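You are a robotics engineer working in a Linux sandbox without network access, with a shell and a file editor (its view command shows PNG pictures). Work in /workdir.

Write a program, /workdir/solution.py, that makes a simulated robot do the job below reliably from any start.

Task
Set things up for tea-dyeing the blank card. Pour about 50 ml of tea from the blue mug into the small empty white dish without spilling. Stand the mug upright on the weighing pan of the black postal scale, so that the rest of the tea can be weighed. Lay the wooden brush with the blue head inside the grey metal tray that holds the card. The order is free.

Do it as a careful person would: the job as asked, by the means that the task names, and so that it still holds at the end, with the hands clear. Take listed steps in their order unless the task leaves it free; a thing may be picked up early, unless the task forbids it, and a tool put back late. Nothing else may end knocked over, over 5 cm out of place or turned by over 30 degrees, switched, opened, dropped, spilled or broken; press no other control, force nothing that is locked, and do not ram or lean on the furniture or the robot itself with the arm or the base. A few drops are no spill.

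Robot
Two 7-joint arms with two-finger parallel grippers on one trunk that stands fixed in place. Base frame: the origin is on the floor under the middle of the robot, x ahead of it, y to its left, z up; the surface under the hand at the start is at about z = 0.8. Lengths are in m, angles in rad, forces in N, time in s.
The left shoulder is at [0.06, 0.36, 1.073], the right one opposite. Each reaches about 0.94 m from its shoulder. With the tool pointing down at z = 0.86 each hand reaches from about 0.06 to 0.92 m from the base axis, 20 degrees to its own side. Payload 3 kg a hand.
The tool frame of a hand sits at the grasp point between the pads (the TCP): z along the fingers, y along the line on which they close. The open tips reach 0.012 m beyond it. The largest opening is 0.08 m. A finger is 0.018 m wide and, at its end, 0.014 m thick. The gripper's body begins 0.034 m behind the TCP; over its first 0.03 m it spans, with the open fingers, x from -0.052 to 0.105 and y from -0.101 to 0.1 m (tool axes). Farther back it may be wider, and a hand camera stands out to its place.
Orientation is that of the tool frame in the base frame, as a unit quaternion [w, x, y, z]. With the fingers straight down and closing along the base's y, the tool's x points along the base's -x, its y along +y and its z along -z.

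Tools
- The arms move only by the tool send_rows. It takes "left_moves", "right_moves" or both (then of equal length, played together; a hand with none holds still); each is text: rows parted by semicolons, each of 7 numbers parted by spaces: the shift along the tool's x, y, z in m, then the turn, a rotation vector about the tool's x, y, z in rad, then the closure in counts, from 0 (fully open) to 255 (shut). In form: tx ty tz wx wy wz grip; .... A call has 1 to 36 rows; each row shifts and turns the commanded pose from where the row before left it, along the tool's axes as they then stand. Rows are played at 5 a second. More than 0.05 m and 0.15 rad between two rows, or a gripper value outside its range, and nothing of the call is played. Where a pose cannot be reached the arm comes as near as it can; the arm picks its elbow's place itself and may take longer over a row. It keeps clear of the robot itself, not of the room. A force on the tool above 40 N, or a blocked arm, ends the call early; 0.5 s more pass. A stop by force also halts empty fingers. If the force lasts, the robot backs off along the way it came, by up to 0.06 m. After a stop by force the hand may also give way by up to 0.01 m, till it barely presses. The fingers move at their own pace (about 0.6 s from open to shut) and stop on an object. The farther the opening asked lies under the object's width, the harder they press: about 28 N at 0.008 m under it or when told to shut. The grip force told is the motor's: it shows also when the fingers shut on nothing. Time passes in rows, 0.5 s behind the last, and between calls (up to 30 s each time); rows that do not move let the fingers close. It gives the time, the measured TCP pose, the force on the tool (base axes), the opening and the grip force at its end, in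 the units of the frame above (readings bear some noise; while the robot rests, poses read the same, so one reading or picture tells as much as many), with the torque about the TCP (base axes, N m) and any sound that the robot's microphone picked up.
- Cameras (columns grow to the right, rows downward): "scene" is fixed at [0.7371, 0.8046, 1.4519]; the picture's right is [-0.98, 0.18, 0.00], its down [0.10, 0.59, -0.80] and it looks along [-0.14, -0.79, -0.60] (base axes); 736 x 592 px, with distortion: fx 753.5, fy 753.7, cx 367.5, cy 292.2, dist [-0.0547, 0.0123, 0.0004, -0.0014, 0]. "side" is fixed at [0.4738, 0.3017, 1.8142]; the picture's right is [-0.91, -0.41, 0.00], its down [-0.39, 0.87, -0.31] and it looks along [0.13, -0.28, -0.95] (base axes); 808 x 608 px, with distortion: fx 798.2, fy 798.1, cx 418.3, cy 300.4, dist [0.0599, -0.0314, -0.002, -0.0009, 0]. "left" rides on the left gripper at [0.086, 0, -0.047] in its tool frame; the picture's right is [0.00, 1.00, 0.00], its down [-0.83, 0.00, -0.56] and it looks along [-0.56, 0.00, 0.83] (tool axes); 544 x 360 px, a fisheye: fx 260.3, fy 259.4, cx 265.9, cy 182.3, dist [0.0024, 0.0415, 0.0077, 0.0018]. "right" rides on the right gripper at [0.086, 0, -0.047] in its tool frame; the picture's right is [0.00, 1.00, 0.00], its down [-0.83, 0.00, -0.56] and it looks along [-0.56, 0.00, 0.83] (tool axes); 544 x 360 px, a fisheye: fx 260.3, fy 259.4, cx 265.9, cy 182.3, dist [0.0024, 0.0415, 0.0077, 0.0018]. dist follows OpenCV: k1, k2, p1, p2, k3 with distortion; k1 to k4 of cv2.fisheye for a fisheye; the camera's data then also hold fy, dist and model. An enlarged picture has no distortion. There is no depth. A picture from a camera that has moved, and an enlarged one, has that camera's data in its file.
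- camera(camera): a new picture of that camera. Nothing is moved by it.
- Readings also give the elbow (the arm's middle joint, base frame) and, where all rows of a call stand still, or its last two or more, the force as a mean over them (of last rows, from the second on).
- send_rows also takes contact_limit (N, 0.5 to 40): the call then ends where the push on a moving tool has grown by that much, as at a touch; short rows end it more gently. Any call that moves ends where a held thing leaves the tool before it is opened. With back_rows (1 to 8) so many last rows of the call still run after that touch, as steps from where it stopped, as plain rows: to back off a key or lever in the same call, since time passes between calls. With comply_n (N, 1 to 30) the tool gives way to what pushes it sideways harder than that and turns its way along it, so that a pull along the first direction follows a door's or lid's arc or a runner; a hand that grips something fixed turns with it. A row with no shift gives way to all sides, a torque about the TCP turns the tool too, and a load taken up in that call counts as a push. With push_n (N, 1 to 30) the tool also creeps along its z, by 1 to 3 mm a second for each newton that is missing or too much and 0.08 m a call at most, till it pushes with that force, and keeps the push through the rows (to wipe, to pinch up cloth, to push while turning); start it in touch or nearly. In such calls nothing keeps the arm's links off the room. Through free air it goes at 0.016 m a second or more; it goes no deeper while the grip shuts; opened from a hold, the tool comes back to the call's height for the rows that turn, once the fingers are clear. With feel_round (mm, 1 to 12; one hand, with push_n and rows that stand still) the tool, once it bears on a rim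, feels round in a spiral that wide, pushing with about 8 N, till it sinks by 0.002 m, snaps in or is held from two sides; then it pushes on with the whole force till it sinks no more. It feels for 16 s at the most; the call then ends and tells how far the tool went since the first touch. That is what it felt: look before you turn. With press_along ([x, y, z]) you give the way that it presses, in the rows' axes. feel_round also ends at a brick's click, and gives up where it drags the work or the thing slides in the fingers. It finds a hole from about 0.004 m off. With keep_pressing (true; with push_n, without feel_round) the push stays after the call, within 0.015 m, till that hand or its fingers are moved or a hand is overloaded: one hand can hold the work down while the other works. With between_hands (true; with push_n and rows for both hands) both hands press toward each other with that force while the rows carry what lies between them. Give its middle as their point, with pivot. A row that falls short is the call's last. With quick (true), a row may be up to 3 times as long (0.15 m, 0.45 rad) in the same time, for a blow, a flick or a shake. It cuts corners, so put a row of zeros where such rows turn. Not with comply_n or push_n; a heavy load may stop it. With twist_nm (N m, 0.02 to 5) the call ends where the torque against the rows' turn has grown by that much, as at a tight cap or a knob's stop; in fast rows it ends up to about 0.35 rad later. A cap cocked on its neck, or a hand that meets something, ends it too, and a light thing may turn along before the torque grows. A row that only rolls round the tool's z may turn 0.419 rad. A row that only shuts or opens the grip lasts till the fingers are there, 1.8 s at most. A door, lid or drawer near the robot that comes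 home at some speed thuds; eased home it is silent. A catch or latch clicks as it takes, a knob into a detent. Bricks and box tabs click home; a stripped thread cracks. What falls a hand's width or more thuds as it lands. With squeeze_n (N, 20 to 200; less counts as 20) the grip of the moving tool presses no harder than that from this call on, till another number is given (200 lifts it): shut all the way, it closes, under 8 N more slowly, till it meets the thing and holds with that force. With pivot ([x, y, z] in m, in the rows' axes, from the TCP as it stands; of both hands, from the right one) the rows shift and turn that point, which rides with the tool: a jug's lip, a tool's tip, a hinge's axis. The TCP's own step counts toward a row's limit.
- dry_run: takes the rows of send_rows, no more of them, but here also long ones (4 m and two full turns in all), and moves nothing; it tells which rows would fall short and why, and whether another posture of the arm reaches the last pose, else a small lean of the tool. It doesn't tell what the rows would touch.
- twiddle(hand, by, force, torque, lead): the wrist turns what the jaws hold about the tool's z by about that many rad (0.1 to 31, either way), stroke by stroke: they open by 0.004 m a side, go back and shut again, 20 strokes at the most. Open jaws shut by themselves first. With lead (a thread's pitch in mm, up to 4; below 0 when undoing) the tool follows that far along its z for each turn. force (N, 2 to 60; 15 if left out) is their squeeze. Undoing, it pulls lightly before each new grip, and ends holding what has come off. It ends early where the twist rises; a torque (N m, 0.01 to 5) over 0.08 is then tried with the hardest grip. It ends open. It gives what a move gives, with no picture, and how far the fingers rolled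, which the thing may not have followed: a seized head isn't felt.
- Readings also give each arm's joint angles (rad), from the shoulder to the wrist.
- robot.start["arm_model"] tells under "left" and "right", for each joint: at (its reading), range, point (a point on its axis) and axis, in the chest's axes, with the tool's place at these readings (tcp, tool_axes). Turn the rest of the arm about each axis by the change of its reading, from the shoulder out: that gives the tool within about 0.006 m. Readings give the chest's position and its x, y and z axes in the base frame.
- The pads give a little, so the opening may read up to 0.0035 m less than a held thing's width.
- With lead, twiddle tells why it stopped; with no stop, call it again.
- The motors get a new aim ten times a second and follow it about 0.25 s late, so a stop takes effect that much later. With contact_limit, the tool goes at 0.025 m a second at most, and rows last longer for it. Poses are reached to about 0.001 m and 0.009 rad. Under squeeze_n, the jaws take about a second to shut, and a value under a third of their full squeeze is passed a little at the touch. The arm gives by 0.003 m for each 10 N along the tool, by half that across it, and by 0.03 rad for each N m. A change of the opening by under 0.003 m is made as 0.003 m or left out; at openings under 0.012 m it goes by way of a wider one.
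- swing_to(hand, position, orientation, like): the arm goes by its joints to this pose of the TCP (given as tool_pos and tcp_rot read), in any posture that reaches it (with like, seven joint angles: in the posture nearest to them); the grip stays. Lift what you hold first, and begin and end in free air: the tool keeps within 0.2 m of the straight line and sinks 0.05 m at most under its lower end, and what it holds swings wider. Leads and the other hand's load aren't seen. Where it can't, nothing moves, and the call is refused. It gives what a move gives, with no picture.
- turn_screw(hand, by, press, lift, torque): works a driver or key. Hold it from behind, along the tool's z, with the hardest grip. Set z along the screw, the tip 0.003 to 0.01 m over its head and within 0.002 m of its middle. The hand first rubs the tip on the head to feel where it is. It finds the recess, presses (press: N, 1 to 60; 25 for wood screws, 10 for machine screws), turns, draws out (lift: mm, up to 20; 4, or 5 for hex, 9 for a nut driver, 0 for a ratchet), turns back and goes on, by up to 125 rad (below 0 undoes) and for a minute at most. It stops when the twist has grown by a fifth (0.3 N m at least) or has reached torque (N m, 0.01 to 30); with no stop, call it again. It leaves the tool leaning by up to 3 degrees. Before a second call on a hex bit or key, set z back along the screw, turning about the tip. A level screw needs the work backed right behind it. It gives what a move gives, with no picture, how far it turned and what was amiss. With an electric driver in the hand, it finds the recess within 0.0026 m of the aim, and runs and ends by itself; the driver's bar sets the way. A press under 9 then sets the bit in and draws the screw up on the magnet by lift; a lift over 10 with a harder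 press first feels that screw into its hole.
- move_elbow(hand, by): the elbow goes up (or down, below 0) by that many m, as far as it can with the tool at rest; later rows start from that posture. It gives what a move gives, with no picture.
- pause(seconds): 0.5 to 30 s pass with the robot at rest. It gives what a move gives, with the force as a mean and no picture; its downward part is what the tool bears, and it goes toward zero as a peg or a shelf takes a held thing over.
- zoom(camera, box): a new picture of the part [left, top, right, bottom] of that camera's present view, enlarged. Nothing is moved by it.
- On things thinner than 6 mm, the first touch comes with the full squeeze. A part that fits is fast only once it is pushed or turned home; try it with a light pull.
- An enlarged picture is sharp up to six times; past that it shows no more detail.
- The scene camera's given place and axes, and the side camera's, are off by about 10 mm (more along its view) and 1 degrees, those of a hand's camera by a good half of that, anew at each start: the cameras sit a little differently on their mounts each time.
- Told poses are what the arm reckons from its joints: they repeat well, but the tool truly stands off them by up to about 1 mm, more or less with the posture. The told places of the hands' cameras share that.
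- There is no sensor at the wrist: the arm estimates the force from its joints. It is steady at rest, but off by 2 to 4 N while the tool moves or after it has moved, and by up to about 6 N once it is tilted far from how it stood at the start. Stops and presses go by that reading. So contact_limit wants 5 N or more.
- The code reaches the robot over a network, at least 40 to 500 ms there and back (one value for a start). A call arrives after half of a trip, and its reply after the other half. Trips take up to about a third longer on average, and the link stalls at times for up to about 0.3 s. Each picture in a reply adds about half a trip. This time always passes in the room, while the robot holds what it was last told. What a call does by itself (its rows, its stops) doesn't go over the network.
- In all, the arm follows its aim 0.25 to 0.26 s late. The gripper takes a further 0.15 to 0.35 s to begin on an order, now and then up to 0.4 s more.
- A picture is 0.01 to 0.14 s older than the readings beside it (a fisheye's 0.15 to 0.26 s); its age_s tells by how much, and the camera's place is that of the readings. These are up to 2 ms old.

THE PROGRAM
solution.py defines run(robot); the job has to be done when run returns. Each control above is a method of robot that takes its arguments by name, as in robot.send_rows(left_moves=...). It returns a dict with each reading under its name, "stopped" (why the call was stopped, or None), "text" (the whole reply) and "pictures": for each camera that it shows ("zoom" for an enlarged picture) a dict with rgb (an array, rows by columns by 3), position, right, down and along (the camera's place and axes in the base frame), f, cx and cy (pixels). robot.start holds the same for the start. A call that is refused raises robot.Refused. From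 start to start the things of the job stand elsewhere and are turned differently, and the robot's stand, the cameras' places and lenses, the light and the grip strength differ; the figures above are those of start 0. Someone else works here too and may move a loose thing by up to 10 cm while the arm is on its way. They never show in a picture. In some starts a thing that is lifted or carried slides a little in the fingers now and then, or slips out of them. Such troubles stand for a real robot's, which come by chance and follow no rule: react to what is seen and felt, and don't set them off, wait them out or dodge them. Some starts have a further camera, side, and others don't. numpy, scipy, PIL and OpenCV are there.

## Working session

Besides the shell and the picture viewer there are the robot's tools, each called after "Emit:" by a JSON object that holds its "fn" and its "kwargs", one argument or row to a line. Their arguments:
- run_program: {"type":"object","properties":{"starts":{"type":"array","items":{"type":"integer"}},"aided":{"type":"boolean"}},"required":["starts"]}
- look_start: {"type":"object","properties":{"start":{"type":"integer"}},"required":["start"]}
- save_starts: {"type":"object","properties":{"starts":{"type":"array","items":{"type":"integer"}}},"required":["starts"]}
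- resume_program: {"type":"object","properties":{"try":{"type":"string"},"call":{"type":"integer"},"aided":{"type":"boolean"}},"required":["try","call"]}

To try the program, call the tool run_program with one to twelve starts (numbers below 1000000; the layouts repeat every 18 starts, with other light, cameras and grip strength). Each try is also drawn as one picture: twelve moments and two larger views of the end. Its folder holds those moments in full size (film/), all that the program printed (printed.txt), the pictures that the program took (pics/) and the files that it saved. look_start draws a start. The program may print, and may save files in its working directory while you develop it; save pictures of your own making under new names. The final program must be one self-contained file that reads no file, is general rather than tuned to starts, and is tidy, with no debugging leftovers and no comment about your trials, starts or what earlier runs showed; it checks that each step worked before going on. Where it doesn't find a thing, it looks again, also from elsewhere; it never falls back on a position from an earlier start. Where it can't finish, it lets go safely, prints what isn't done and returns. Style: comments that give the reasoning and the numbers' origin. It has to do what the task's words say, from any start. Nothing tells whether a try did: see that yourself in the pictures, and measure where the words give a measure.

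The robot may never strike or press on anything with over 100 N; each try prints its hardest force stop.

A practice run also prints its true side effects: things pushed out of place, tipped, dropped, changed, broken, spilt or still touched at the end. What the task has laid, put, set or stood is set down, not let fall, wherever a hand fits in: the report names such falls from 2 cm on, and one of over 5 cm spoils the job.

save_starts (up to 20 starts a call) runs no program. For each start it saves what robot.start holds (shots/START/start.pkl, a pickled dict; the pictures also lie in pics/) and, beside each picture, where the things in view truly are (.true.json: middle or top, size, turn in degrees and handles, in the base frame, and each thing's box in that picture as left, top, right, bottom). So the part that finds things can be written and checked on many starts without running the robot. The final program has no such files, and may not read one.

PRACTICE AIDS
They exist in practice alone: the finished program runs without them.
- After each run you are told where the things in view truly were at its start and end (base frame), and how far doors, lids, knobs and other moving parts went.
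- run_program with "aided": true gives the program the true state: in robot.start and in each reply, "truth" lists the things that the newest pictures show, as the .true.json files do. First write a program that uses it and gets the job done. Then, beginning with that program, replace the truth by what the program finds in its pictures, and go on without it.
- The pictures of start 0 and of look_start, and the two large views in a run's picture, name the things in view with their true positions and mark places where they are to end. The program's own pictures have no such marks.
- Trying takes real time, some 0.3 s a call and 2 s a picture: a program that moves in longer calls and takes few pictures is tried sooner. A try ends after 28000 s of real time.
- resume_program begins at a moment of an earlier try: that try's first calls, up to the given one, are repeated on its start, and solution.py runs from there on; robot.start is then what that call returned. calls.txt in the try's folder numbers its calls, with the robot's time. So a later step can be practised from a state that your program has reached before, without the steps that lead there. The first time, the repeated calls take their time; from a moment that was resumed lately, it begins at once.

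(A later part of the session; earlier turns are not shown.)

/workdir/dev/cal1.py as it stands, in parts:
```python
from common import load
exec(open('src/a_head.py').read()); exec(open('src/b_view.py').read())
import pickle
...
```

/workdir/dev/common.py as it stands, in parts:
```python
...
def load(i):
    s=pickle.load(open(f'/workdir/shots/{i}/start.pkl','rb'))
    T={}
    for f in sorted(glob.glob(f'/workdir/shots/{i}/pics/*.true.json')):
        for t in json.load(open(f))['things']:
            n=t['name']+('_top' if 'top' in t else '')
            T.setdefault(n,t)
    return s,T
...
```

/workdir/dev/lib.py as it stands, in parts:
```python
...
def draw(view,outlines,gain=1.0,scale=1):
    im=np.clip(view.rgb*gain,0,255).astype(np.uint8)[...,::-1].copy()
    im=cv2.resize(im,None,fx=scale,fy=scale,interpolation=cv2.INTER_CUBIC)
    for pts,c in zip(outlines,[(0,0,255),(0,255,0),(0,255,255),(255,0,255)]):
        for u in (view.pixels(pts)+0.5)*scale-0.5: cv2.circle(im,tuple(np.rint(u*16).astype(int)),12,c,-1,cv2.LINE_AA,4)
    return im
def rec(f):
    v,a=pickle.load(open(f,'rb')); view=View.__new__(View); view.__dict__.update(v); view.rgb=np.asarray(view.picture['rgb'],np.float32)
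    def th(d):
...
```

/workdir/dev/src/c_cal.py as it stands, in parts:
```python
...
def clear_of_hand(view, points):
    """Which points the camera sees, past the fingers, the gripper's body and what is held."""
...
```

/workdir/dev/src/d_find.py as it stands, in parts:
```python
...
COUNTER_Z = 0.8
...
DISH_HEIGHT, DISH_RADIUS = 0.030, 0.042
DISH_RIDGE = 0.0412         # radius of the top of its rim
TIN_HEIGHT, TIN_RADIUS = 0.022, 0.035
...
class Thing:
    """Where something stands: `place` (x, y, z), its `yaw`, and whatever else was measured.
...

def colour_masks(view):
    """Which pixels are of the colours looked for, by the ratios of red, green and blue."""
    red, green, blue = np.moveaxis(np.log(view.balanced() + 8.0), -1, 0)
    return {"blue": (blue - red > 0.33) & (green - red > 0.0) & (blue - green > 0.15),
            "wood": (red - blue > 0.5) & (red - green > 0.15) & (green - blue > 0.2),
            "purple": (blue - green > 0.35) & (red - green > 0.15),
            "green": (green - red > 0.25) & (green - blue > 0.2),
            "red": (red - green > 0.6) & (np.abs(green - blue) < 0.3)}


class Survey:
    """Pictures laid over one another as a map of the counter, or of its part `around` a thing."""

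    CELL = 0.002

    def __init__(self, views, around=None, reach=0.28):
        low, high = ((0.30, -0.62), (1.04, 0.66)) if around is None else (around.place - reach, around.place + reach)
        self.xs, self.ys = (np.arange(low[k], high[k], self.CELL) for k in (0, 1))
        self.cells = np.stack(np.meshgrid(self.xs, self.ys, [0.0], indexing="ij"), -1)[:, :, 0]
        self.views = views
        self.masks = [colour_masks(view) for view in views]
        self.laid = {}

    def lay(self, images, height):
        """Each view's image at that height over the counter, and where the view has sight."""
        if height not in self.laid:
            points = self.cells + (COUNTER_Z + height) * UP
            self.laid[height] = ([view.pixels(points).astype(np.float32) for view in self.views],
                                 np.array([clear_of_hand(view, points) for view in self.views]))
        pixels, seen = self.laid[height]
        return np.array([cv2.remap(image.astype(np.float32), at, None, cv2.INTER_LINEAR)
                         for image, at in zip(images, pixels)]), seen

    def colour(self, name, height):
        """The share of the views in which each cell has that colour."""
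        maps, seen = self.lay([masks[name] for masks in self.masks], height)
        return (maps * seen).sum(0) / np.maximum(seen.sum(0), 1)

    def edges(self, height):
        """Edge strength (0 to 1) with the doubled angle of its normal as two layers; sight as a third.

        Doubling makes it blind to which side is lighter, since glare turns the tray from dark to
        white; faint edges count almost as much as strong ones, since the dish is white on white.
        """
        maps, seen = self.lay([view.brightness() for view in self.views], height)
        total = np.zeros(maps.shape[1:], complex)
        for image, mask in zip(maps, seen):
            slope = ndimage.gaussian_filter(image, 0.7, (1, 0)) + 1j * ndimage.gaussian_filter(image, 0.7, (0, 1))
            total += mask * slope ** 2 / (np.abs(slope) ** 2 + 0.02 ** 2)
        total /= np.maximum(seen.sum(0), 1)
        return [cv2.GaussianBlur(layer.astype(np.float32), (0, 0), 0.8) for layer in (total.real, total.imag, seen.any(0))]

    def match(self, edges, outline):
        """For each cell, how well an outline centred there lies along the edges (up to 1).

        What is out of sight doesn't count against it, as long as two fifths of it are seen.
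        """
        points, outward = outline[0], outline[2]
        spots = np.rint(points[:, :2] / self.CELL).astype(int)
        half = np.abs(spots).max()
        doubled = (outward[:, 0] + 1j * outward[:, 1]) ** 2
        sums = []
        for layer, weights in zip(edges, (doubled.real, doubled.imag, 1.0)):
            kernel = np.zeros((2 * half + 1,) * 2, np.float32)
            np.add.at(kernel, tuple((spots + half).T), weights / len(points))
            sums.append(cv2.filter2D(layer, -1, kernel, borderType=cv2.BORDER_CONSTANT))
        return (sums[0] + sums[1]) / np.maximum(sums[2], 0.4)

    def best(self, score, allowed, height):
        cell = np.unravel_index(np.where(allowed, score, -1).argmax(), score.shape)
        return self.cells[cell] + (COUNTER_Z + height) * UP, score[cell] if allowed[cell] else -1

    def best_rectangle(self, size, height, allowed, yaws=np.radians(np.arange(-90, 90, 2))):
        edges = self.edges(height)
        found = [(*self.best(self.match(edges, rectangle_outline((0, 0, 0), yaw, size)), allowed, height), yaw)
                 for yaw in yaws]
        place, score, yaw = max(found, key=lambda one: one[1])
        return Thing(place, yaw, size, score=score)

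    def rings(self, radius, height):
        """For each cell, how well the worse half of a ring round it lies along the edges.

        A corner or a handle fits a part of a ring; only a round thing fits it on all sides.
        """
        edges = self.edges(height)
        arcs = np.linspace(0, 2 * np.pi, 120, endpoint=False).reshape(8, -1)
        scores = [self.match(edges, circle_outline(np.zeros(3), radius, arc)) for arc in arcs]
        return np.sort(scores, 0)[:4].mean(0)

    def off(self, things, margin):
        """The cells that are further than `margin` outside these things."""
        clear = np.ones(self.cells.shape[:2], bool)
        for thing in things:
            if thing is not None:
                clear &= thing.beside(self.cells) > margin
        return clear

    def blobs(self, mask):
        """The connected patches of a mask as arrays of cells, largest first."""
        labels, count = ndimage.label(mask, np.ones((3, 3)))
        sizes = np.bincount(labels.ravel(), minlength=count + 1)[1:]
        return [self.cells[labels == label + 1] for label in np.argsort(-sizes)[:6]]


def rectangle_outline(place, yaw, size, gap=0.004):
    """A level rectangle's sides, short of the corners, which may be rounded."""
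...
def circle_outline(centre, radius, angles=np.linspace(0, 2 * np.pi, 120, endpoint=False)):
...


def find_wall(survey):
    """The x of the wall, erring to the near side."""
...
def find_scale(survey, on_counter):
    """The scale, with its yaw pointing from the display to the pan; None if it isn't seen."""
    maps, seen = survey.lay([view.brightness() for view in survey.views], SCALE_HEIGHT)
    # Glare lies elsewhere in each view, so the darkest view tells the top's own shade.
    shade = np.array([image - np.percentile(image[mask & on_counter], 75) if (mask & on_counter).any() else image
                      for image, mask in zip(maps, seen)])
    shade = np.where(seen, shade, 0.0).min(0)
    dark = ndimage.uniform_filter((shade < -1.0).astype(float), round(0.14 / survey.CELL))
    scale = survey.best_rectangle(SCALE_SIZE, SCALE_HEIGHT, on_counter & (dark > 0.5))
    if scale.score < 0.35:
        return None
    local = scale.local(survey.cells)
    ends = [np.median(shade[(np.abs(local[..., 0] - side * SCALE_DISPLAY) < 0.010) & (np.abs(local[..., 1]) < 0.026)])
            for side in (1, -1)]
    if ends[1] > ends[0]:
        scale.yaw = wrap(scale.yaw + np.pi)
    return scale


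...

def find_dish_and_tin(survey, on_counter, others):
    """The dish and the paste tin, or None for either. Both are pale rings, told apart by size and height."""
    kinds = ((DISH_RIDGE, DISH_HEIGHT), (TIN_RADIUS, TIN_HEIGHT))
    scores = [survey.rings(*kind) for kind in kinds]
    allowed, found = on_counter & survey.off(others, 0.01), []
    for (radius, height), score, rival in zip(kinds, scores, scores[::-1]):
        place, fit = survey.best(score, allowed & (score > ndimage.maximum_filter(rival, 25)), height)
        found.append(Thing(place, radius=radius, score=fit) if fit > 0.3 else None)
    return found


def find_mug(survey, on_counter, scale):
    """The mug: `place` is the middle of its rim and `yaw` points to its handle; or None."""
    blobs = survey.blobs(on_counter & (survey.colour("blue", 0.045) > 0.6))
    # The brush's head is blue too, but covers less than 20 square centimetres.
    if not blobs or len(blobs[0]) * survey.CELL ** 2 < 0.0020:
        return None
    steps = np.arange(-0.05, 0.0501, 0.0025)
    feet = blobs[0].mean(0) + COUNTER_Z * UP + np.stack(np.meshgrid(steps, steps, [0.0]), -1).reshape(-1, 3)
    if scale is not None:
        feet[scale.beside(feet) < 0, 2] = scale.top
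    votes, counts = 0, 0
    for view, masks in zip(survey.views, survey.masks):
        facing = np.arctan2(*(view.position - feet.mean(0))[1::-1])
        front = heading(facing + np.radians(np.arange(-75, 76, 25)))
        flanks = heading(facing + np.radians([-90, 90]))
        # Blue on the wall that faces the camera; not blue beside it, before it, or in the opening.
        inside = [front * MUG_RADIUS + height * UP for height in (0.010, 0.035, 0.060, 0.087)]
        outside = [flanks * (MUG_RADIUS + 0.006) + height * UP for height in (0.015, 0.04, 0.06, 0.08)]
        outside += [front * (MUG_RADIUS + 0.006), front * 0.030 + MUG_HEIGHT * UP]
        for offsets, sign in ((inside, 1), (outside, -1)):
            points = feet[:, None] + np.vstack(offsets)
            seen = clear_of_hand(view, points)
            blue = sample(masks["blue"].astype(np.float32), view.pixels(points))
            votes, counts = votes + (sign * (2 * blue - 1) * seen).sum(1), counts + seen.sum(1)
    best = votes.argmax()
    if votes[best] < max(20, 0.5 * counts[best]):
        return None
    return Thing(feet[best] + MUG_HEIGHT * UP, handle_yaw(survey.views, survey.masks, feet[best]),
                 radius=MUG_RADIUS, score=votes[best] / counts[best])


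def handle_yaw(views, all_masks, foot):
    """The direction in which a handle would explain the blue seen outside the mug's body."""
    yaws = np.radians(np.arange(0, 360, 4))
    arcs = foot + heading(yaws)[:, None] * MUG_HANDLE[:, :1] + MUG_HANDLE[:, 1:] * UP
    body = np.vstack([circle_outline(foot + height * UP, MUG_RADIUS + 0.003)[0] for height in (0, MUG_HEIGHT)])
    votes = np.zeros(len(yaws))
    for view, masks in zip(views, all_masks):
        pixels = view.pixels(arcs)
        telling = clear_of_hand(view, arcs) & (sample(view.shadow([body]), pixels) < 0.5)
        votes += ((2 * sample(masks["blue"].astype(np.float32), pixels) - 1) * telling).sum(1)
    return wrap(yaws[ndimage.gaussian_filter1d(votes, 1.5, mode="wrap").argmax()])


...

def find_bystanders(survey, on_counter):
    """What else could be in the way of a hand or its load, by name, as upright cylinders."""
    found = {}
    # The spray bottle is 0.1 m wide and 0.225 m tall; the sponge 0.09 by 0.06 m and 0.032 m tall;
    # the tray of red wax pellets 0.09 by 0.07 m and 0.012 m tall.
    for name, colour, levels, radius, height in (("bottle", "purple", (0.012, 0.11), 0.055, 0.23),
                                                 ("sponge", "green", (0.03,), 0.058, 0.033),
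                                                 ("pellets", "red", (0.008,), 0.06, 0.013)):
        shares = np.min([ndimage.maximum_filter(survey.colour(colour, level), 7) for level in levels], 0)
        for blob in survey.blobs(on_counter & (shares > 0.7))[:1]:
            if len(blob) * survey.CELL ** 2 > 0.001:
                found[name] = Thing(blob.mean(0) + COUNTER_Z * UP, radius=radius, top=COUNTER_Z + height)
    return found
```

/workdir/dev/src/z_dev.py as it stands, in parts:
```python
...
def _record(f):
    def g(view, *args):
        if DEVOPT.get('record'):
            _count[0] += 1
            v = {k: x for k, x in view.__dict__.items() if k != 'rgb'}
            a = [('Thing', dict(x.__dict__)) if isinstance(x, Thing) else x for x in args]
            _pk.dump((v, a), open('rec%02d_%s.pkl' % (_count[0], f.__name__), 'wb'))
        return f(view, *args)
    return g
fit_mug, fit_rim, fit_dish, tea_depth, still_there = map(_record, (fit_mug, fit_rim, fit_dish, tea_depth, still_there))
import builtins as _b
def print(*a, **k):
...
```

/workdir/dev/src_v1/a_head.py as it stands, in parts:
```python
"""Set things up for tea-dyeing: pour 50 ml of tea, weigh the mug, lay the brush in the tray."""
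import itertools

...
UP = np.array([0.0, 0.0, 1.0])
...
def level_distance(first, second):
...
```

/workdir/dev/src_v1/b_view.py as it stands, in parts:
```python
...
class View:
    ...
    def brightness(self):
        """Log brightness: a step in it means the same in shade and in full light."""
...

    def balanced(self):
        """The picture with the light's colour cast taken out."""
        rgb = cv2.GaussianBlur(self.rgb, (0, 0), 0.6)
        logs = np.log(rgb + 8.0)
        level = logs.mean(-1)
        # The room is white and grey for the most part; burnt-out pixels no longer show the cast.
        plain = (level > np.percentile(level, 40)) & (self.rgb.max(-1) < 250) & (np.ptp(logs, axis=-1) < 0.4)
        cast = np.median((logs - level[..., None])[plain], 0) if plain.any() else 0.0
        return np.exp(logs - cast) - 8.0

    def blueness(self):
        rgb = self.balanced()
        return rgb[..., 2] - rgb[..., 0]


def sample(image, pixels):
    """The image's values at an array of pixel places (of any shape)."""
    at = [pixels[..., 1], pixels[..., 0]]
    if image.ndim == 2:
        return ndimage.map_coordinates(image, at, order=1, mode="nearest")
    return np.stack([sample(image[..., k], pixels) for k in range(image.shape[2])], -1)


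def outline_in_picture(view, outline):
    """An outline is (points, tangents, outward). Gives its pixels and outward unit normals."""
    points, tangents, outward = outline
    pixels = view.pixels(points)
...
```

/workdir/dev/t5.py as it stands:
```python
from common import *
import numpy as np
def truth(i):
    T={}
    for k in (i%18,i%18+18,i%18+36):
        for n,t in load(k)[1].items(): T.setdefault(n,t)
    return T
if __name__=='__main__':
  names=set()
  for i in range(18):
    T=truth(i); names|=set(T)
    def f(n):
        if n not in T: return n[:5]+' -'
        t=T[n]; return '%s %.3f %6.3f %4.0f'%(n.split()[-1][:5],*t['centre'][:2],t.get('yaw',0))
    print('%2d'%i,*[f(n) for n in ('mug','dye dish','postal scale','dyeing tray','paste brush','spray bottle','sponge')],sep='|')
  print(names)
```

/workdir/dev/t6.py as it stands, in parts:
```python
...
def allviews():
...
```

View /workdir/dev/m.png

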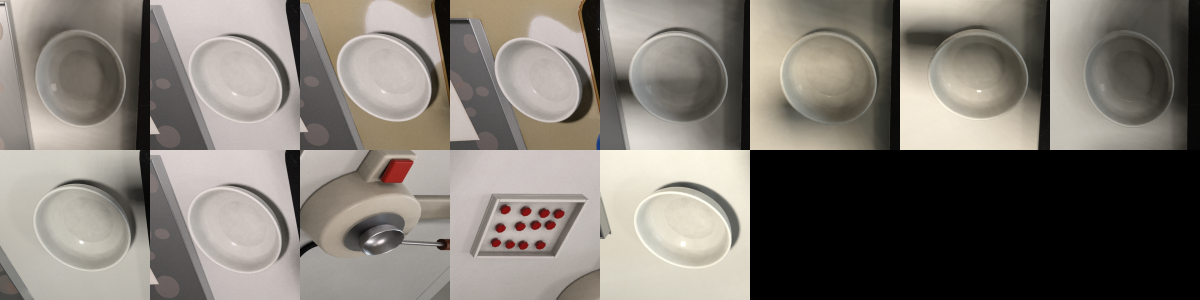

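```bash
cd /workdir/dev; python3 - <<'E'
p='src/d_find.py'; s=open(p).read()
old=s[s.index('class Survey:'):s.index('    def off(self, things, margin):')]
new='''class Survey:
    """Pictures laid over one another as a map of the counter, or of its part `around` a thing."""

    def __init__(self, views, around=None, reach=0.28, cell=0.002):
        low, high = (0.30, -0.62), (1.04, 0.66)
        if around is not None:
            low, high = around.place - reach, around.place + reach
        self.xs, self.ys = (np.arange(low[k], high[k], cell) for k in (0, 1))
        self.cells = np.stack(np.meshgrid(self.xs, self.ys, [0.0], indexing="ij"), -1)[:, :, 0]
        self.views, self.cell = views, cell
        self.laid = {}

    def lay(self, images, height):
        """Each view's image at that height over the counter, and where the view has sight."""
        if height not in self.laid:
            points = self.cells + (COUNTER_Z + height) * UP
            self.laid[height] = ([view.pixels(points).astype(np.float32) for view in self.views],
                                 np.array([clear_of_hand(view, points) for view in self.views]))
        pixels, seen = self.laid[height]
        return np.array([cv2.remap(image.astype(np.float32), at, None, cv2.INTER_LINEAR)
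                         for image, at in zip(images, pixels)]), seen

    def colour(self, name, height):
        """The share of the views in which each cell has that colour."""
        maps, seen = self.lay([view.colours[name] for view in self.views], height)
        return (maps * seen).sum(0) / np.maximum(seen.sum(0), 1)

    def edges(self, height):
        """Edge strength (0 to 1) with the doubled angle of its normal as two layers; sight as a third.

        Doubling makes it blind to which side is lighter, since glare turns the tray from dark to
        white; faint edges count almost as much as strong ones, since the dish is white on white.
        """
        # Enlarged pictures are finer than the map; smoothing them first takes out their grain.
        images = [view.brightness() if view.fisheye else cv2.GaussianBlur(view.brightness(), (0, 0), 1.5)
                  for view in self.views]
        maps, seen = self.lay(images, height)
        total = np.zeros(maps.shape[1:], complex)
        for image, mask in zip(maps, seen):
            slope = ndimage.gaussian_filter(image, 0.7, (1, 0)) + 1j * ndimage.gaussian_filter(image, 0.7, (0, 1))
            total += mask * slope ** 2 / (np.abs(slope) ** 2 + 0.02 ** 2)
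        total /= np.maximum(seen.sum(0), 1)
        return [cv2.GaussianBlur(layer.astype(np.float32), (0, 0), 0.8)
                for layer in (total.real, total.imag, seen.any(0))]

    def match(self, edges, outline):
        """For an outline centred on each cell: the share of it that lies along edges, and that is in sight."""
        points, outward = outline[0], outline[2]
        spots = np.rint(points[:, :2] / self.cell).astype(int)
        half = np.abs(spots).max()
        doubled = (outward[:, 0] + 1j * outward[:, 1]) ** 2
        sums = []
        for layer, weights in zip(edges, (doubled.real, doubled.imag, 1.0)):
            kernel = np.zeros((2 * half + 1,) * 2, np.float32)
            np.add.at(kernel, tuple((spots + half).T), weights / len(points))
            sums.append(cv2.filter2D(layer, -1, kernel, borderType=cv2.BORDER_CONSTANT))
        return sums[0] + sums[1], sums[2]

    def best(self, score, allowed, height):
        cell = np.unravel_index(np.where(allowed, score, -1).argmax(), score.shape)
        return self.cells[cell] + (COUNTER_Z + height) * UP, score[cell] if allowed[cell] else -1

    def best_rectangle(self, size, height, allowed, yaws=np.radians(np.arange(-90, 90, 4))):
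        """The rectangle that best lies along the edges. Up to three fifths of it may be out of sight."""
        edges = self.edges(height)

        def best_at(yaw):
            found, seen = self.match(edges, rectangle_outline((0, 0, 0), yaw, size))
            place, score = self.best(found / np.maximum(seen, 0.4), allowed, height)
            return Thing(place, yaw, size, score=score)

        rough = max(map(best_at, yaws), key=lambda one: one.score)
        return max(map(best_at, rough.yaw + np.radians([-2, -1, 0, 1, 2])), key=lambda one: one.score)

    def rings(self, radius, height, least=6):
        """For each cell, how well the worse half of a ring round it lies along the edges.

        A corner or a handle fits a part of a ring; only a round thing fits it on all sides.
        Of the ring's eight arcs, `least` should be in sight.
        """
        edges = self.edges(height)
        arcs = np.linspace(0, 2 * np.pi, 120, endpoint=False).reshape(8, -1)
        found, seen = np.stack([self.match(edges, circle_outline(np.zeros(3), radius, arc)) for arc in arcs], 1)
        scores = np.sort(np.where(seen > 0.6, found / np.maximum(seen, 0.6), 1.0), 0)
        half = ((seen > 0.6).sum(0) + 1) // 2
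        return (scores * (np.arange(8)[:, None, None] < half)).sum(0) / np.maximum(half, least / 2)

'''
s=s.replace(old,new)
old=s[s.index('def colour_masks('):s.index('class Survey:')]
s=s.replace(old,'')
old=s[s.index('def find_dish_and_tin('):s.index('def find_mug(')]
s=s.replace(old,'''def find_rings(survey, allowed, radius, height):
    """Up to three places where a round thing of that size may stand, the likeliest first."""
    score, found = survey.rings(radius, height), []
    for _ in range(3):
        place, fit = survey.best(score, allowed & survey.off(found, 0.01), height)
        if fit > 0.15:
            found.append(Thing(place, radius=radius, score=fit))
    return found


def confirm_dish(view, near, least=6):
    """The dish, if a close or enlarged picture shows its rim within 0.015 m of there; else None."""
    survey = Survey([view], near, 0.07, 0.001)
    close = level_distance(survey.cells, near.place) < 0.015
    place, score = survey.best(survey.rings(DISH_RIDGE, DISH_HEIGHT, least), close, DISH_HEIGHT)
    print("dish", np.round(place, 4), round(float(score), 2), round(float(survey.rings(TIN_RADIUS, TIN_HEIGHT, least)[close].max()), 2))  #DEV
    # The paste tin is pale and round too, but a little smaller.
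    if score < max(0.4, survey.rings(TIN_RADIUS, TIN_HEIGHT, least)[close].max() - 0.05):
        return None
    return Thing(place, radius=DISH_RADIUS, score=score)


''')
s=s.replace('survey.CELL','survey.cell')
s=s.replace('''    for view, masks in zip(survey.views, survey.masks):
        facing''','''    for view in survey.views:
        facing''').replace('sample(masks["blue"].astype(np.float32), view.pixels(points))','sample(view.colours["blue"], view.pixels(points))')
s=s.replace('handle_yaw(survey.views, survey.masks, feet[best])','handle_yaw(survey.views, feet[best])').replace('def handle_yaw(views, all_masks, foot)','def handle_yaw(views, foot)').replace('for view, masks in zip(views, all_masks):','for view in views:').replace('sample(masks["blue"].astype(np.float32), pixels)','sample(view.colours["blue"], pixels)')
old=s[s.index('def find_bystanders('):]
s=s.replace(old,'''def find_bystanders(survey, on_counter):
    """What else could be in the way of a hand or its load, by colour, as lists of upright cylinders."""
    found = {}
    # The spray bottle is 0.1 m wide and 0.225 m tall, the sponge 0.09 by 0.06 m and 0.032 m tall;
    # the red things are the wax pellets in their tray, which is 0.09 by 0.07 m, and the tools for them.
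    for colour, levels, radius, height, count in (("purple", (0.012, 0.11), 0.055, 0.23, 1),
                                                  ("green", (0.03,), 0.058, 0.033, 1),
                                                  ("red", (0.008,), 0.06, 0.013, 3)):
        # Grown by 0.01 m, so that labels and gaps don't split a patch.
        patches = np.all([ndimage.maximum_filter(survey.colour(colour, level) > 0.45, 11) for level in levels], 0)
        blobs = [blob for blob in survey.blobs(on_counter & patches)[:count] if len(blob) * survey.cell ** 2 > 0.0015]
        if blobs:
            found[colour] = [Thing(blob.mean(0) + COUNTER_Z * UP, radius=radius, top=COUNTER_Z + height) for blob in blobs]
    return found


''')
open(p,'w').write(s)
p='src/b_view.py'; s=open(p).read()
s=s.replace('''    def balanced(self):''','''    @functools.cached_property
    def balanced(self):''')
old=s[s.index('    def blueness(self):'):s.index('def sample(')]
s=s.replace(old,'''    def blueness(self):
        return self.balanced[..., 2] - self.balanced[..., 0]

    @functools.cached_property
    def colours(self):
        """Images that are 1 where a pixel has that colour, by the ratios of red, green and blue."""
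        red, green, blue = np.moveaxis(np.log(self.balanced + 8.0), -1, 0)
        masks = {"blue": (blue - red > 0.33) & (green - red > 0.0) & (blue - green > 0.15),
                 "wood": (red - blue > 0.5) & (red - green > 0.15) & (green - blue > 0.2),
                 "purple": (blue - green > 0.35) & (red - green > 0.15),
                 "green": (green - red > 0.25) & (green - blue > 0.2),
                 "red": (red - green > 0.5) & (np.abs(green - blue) < 0.25)}
        return {name: mask.astype(np.float32) for name, mask in masks.items()}


''')
open(p,'w').write(s)
p='src/a_head.py'; s=open(p).read()
s=s.replace('import itertools','import functools\nimport itertools').replace('brentq, ','')
open(p,'w').write(s)
p='src/z_dev.py'; s=open(p).read()
s=s.replace("if k != 'rgb'}","if k not in ('rgb', 'balanced', 'colours')}").replace("fit_dish","confirm_dish")
open(p,'w').write(s)
E
cat > t7.py <<'E'
from t6 import *
for st,vs in allviews():
    t=time.time(); T=truth(st); S=Survey(vs); w=T['sponge']['centre'][0]+0.34; wall=find_wall(S); on=(S.cells[...,0]<wall+0.004)&(S.cells[...,0]>wall-0.45)
    by=find_bystanders(S,on)
    def e(th,c): return None if th is None else '%s'%(np.round((th.place-c)[:2]*1000))
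    s0=np.array(T['postal scale']['centre'])
    P(st,'%.3f'%(wall-w),'bot',e(by.get('purple',[None])[0],T['spray bottle']['centre']),'sp',e(by.get('green',[None])[0],T['sponge']['centre']),'pel',[e(b,s0) for b in by.get('red',[])],round(time.time()-t,1))
for R in sorted(glob.glob('/workdir/runs/015*'))+sorted(glob.glob('/workdir/runs/023*')):
    st=int(R.split('start')[1]); T=truth(st)
    fs=sorted(glob.glob(R+'/rec*fit_dish.pkl'),key=lambda f:int(re.findall(r'rec(\d+)',f)[0]))
    for v,a in [x for x in map(rec,fs) if x[0].fisheye and x[0].load][:5]:
        if len(v.load)==2 and 'runs/023' in R:
            k=v.load[1].reshape(-1,6,3); v.load=[v.load[0],*np.concatenate([k[:-1],k[1:]],1)]
        th=a[0]; th.place[:2]=T['dye dish']['centre'][:2]; S=Survey([v],th,0.2,0.001); near=level_distance(S.cells,th.place)<0.015
        r=S.rings(DISH_RIDGE,DISH_HEIGHT,4); p,s=S.best(r,near,DISH_HEIGHT); d=level_distance(S.cells,th.place)
        m=ndimage.maximum_filter(r,27)[(d>0.045)&(d<0.11)]
        P(R[14:],np.round((v.position-th.place)*1000),np.round((p-th.place)[:2]*1000),round(float(s),2),'vis',clear_of_hand(v,circle_outline(th.place,DISH_RIDGE)[0]).mean().round(2),'else',np.round(np.percentile(m,[50,90,100]),2))
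E
python3 t7.py
```

```text
2 0.002 bot [ 19. -32.] sp [3. 2.] pel ['[  6. 208.]', '[ 51. 351.]'] 1.5
23 0.000 bot [ 29. -44.] sp [-1.  2.] pel ['[ 45. 151.]', '[ 92. 294.]'] 1.3
3 -0.002 bot [ 31. -42.] sp [-1.  1.] pel ['[ 34. 151.]', '[ 86. 299.]'] 1.5
4 0.000 bot [ 30. -50.] sp [-3. -1.] pel ['[ 40. 237.]', '[ 91. 387.]'] 1.3
1805 0.000 bot [ 22. -41.] sp [2. 1.] pel ['[ 37. 152.]', '[ 87. 295.]'] 1.4
1806 0.000 bot [ 24. -50.] sp [-1. -0.] pel ['[ 39. 266.]', '[ 91. 415.]', '[-32. 432.]'] 1.3
1807 0.000 bot [ 23. -27.] sp [0. 0.] pel ['[ 16. 208.]', '[ 65. 355.]'] 1.4
1808 0.000 bot [ 28. -39.] sp [-1.  2.] pel ['[ 39. 158.]', '[ 88. 301.]'] 1.3
1809 0.004 bot [ 41. -39.] sp [3. 1.] pel ['[ 40. 142.]', '[ 93. 289.]'] 1.4
1810 0.000 bot [ 22. -27.] sp [3. 0.] pel ['[ 39. 165.]', '[ 85. 309.]'] 1.5
1811 0.000 bot [ 27. -43.] sp [-2.  2.] pel ['[ 39. 241.]', '[ 92. 389.]'] 1.3
1806 0.000 bot [ 25. -52.] sp [-1. -0.] pel ['[ 39. 266.]', '[ 92. 415.]', '[-31. 433.]'] 1.3
38 0.000 bot [ 14. -35.] sp [-2.  1.] pel ['[  3. 204.]', '[ 55. 349.]'] 1.5
015_start1805 [-94.  25. 156.] [ 8. 10.] 0.42 vis 0.0 else [0.16 0.37 0.46]
015_start1807 [-91.  17. 157.] [0. 8.] 0.44 vis 0.0 else [0.07 0.35 0.51]
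015_start1808 [-99.  29. 159.] [-2.  0.] 0.82 vis 0.63 else [0.03 0.28 0.47]
015_start1809 [-92.  11. 158.] [0. 9.] 0.48 vis 0.0 else [0.1  0.36 0.42]
015_start1810 [-95.  25. 157.] [5. 7.] 0.42 vis 0.0 else [0.12 0.34 0.47]
015_start1811 [-92.  30. 162.] [-2.  0.] 0.43 vis 0.16 else [0.07 0.32 0.48]
023_start1806 [-168.   44.  112.] [ 3. -7.] 0.43 vis 0.31 else [0.08 0.44 0.48]
023_start1806 [-160.   45.  123.] [ 5. -8.] 0.45 vis 0.34 else [0.09 0.37 0.47]
023_start1806 [-160.   44.  122.] [ 0. -1.] 0.53 vis 0.37 else [0.09 0.4  0.45]
023_start1806 [-157.   49.  135.] [-1.  8.] 0.27 vis 0.08 else [0.12 0.38 0.44]
023_start1806 [-157.   48.  142.] [  1. -13.] 0.34 vis 0.06 else [0.12 0.38 0.68]
023_start38 [-151.  -65.  136.] [ 0. -4.] 0.56 vis 0.67 else [0.01 0.15 0.39]
```

```bash
cd /workdir/dev; cat > t8.py <<'E'
from t6 import *
ims=[]
for R,k in (('023_start1806',0),('023_start1806',2),('023_start1806',3),('023_start38',0)):
    R='/workdir/runs/'+R; st=int(R.split('start')[1]); T=truth(st)
    fs=sorted(glob.glob(R+'/rec*fit_dish.pkl'),key=lambda f:int(re.findall(r'rec(\d+)',f)[0]))
    v,a=[x for x in map(rec,fs) if x[0].fisheye and x[0].load][k]
    k=v.load[1].reshape(-1,6,3); v.load=[v.load[0],*np.concatenate([k[:-1],k[1:]],1)]
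    pts=circle_outline(np.r_[T['dye dish']['centre'][:2],.83],DISH_RIDGE)[0]; ok=clear_of_hand(v,pts)
    ims.append(draw(v,[pts[~ok][::3],pts[ok][::3]])[::-1,::-1])
cv2.imwrite('m.png',np.vstack([np.hstack(ims[:2]),np.hstack(ims[2:])]))
E
python3 t8.py
```

```text
(no output)
```

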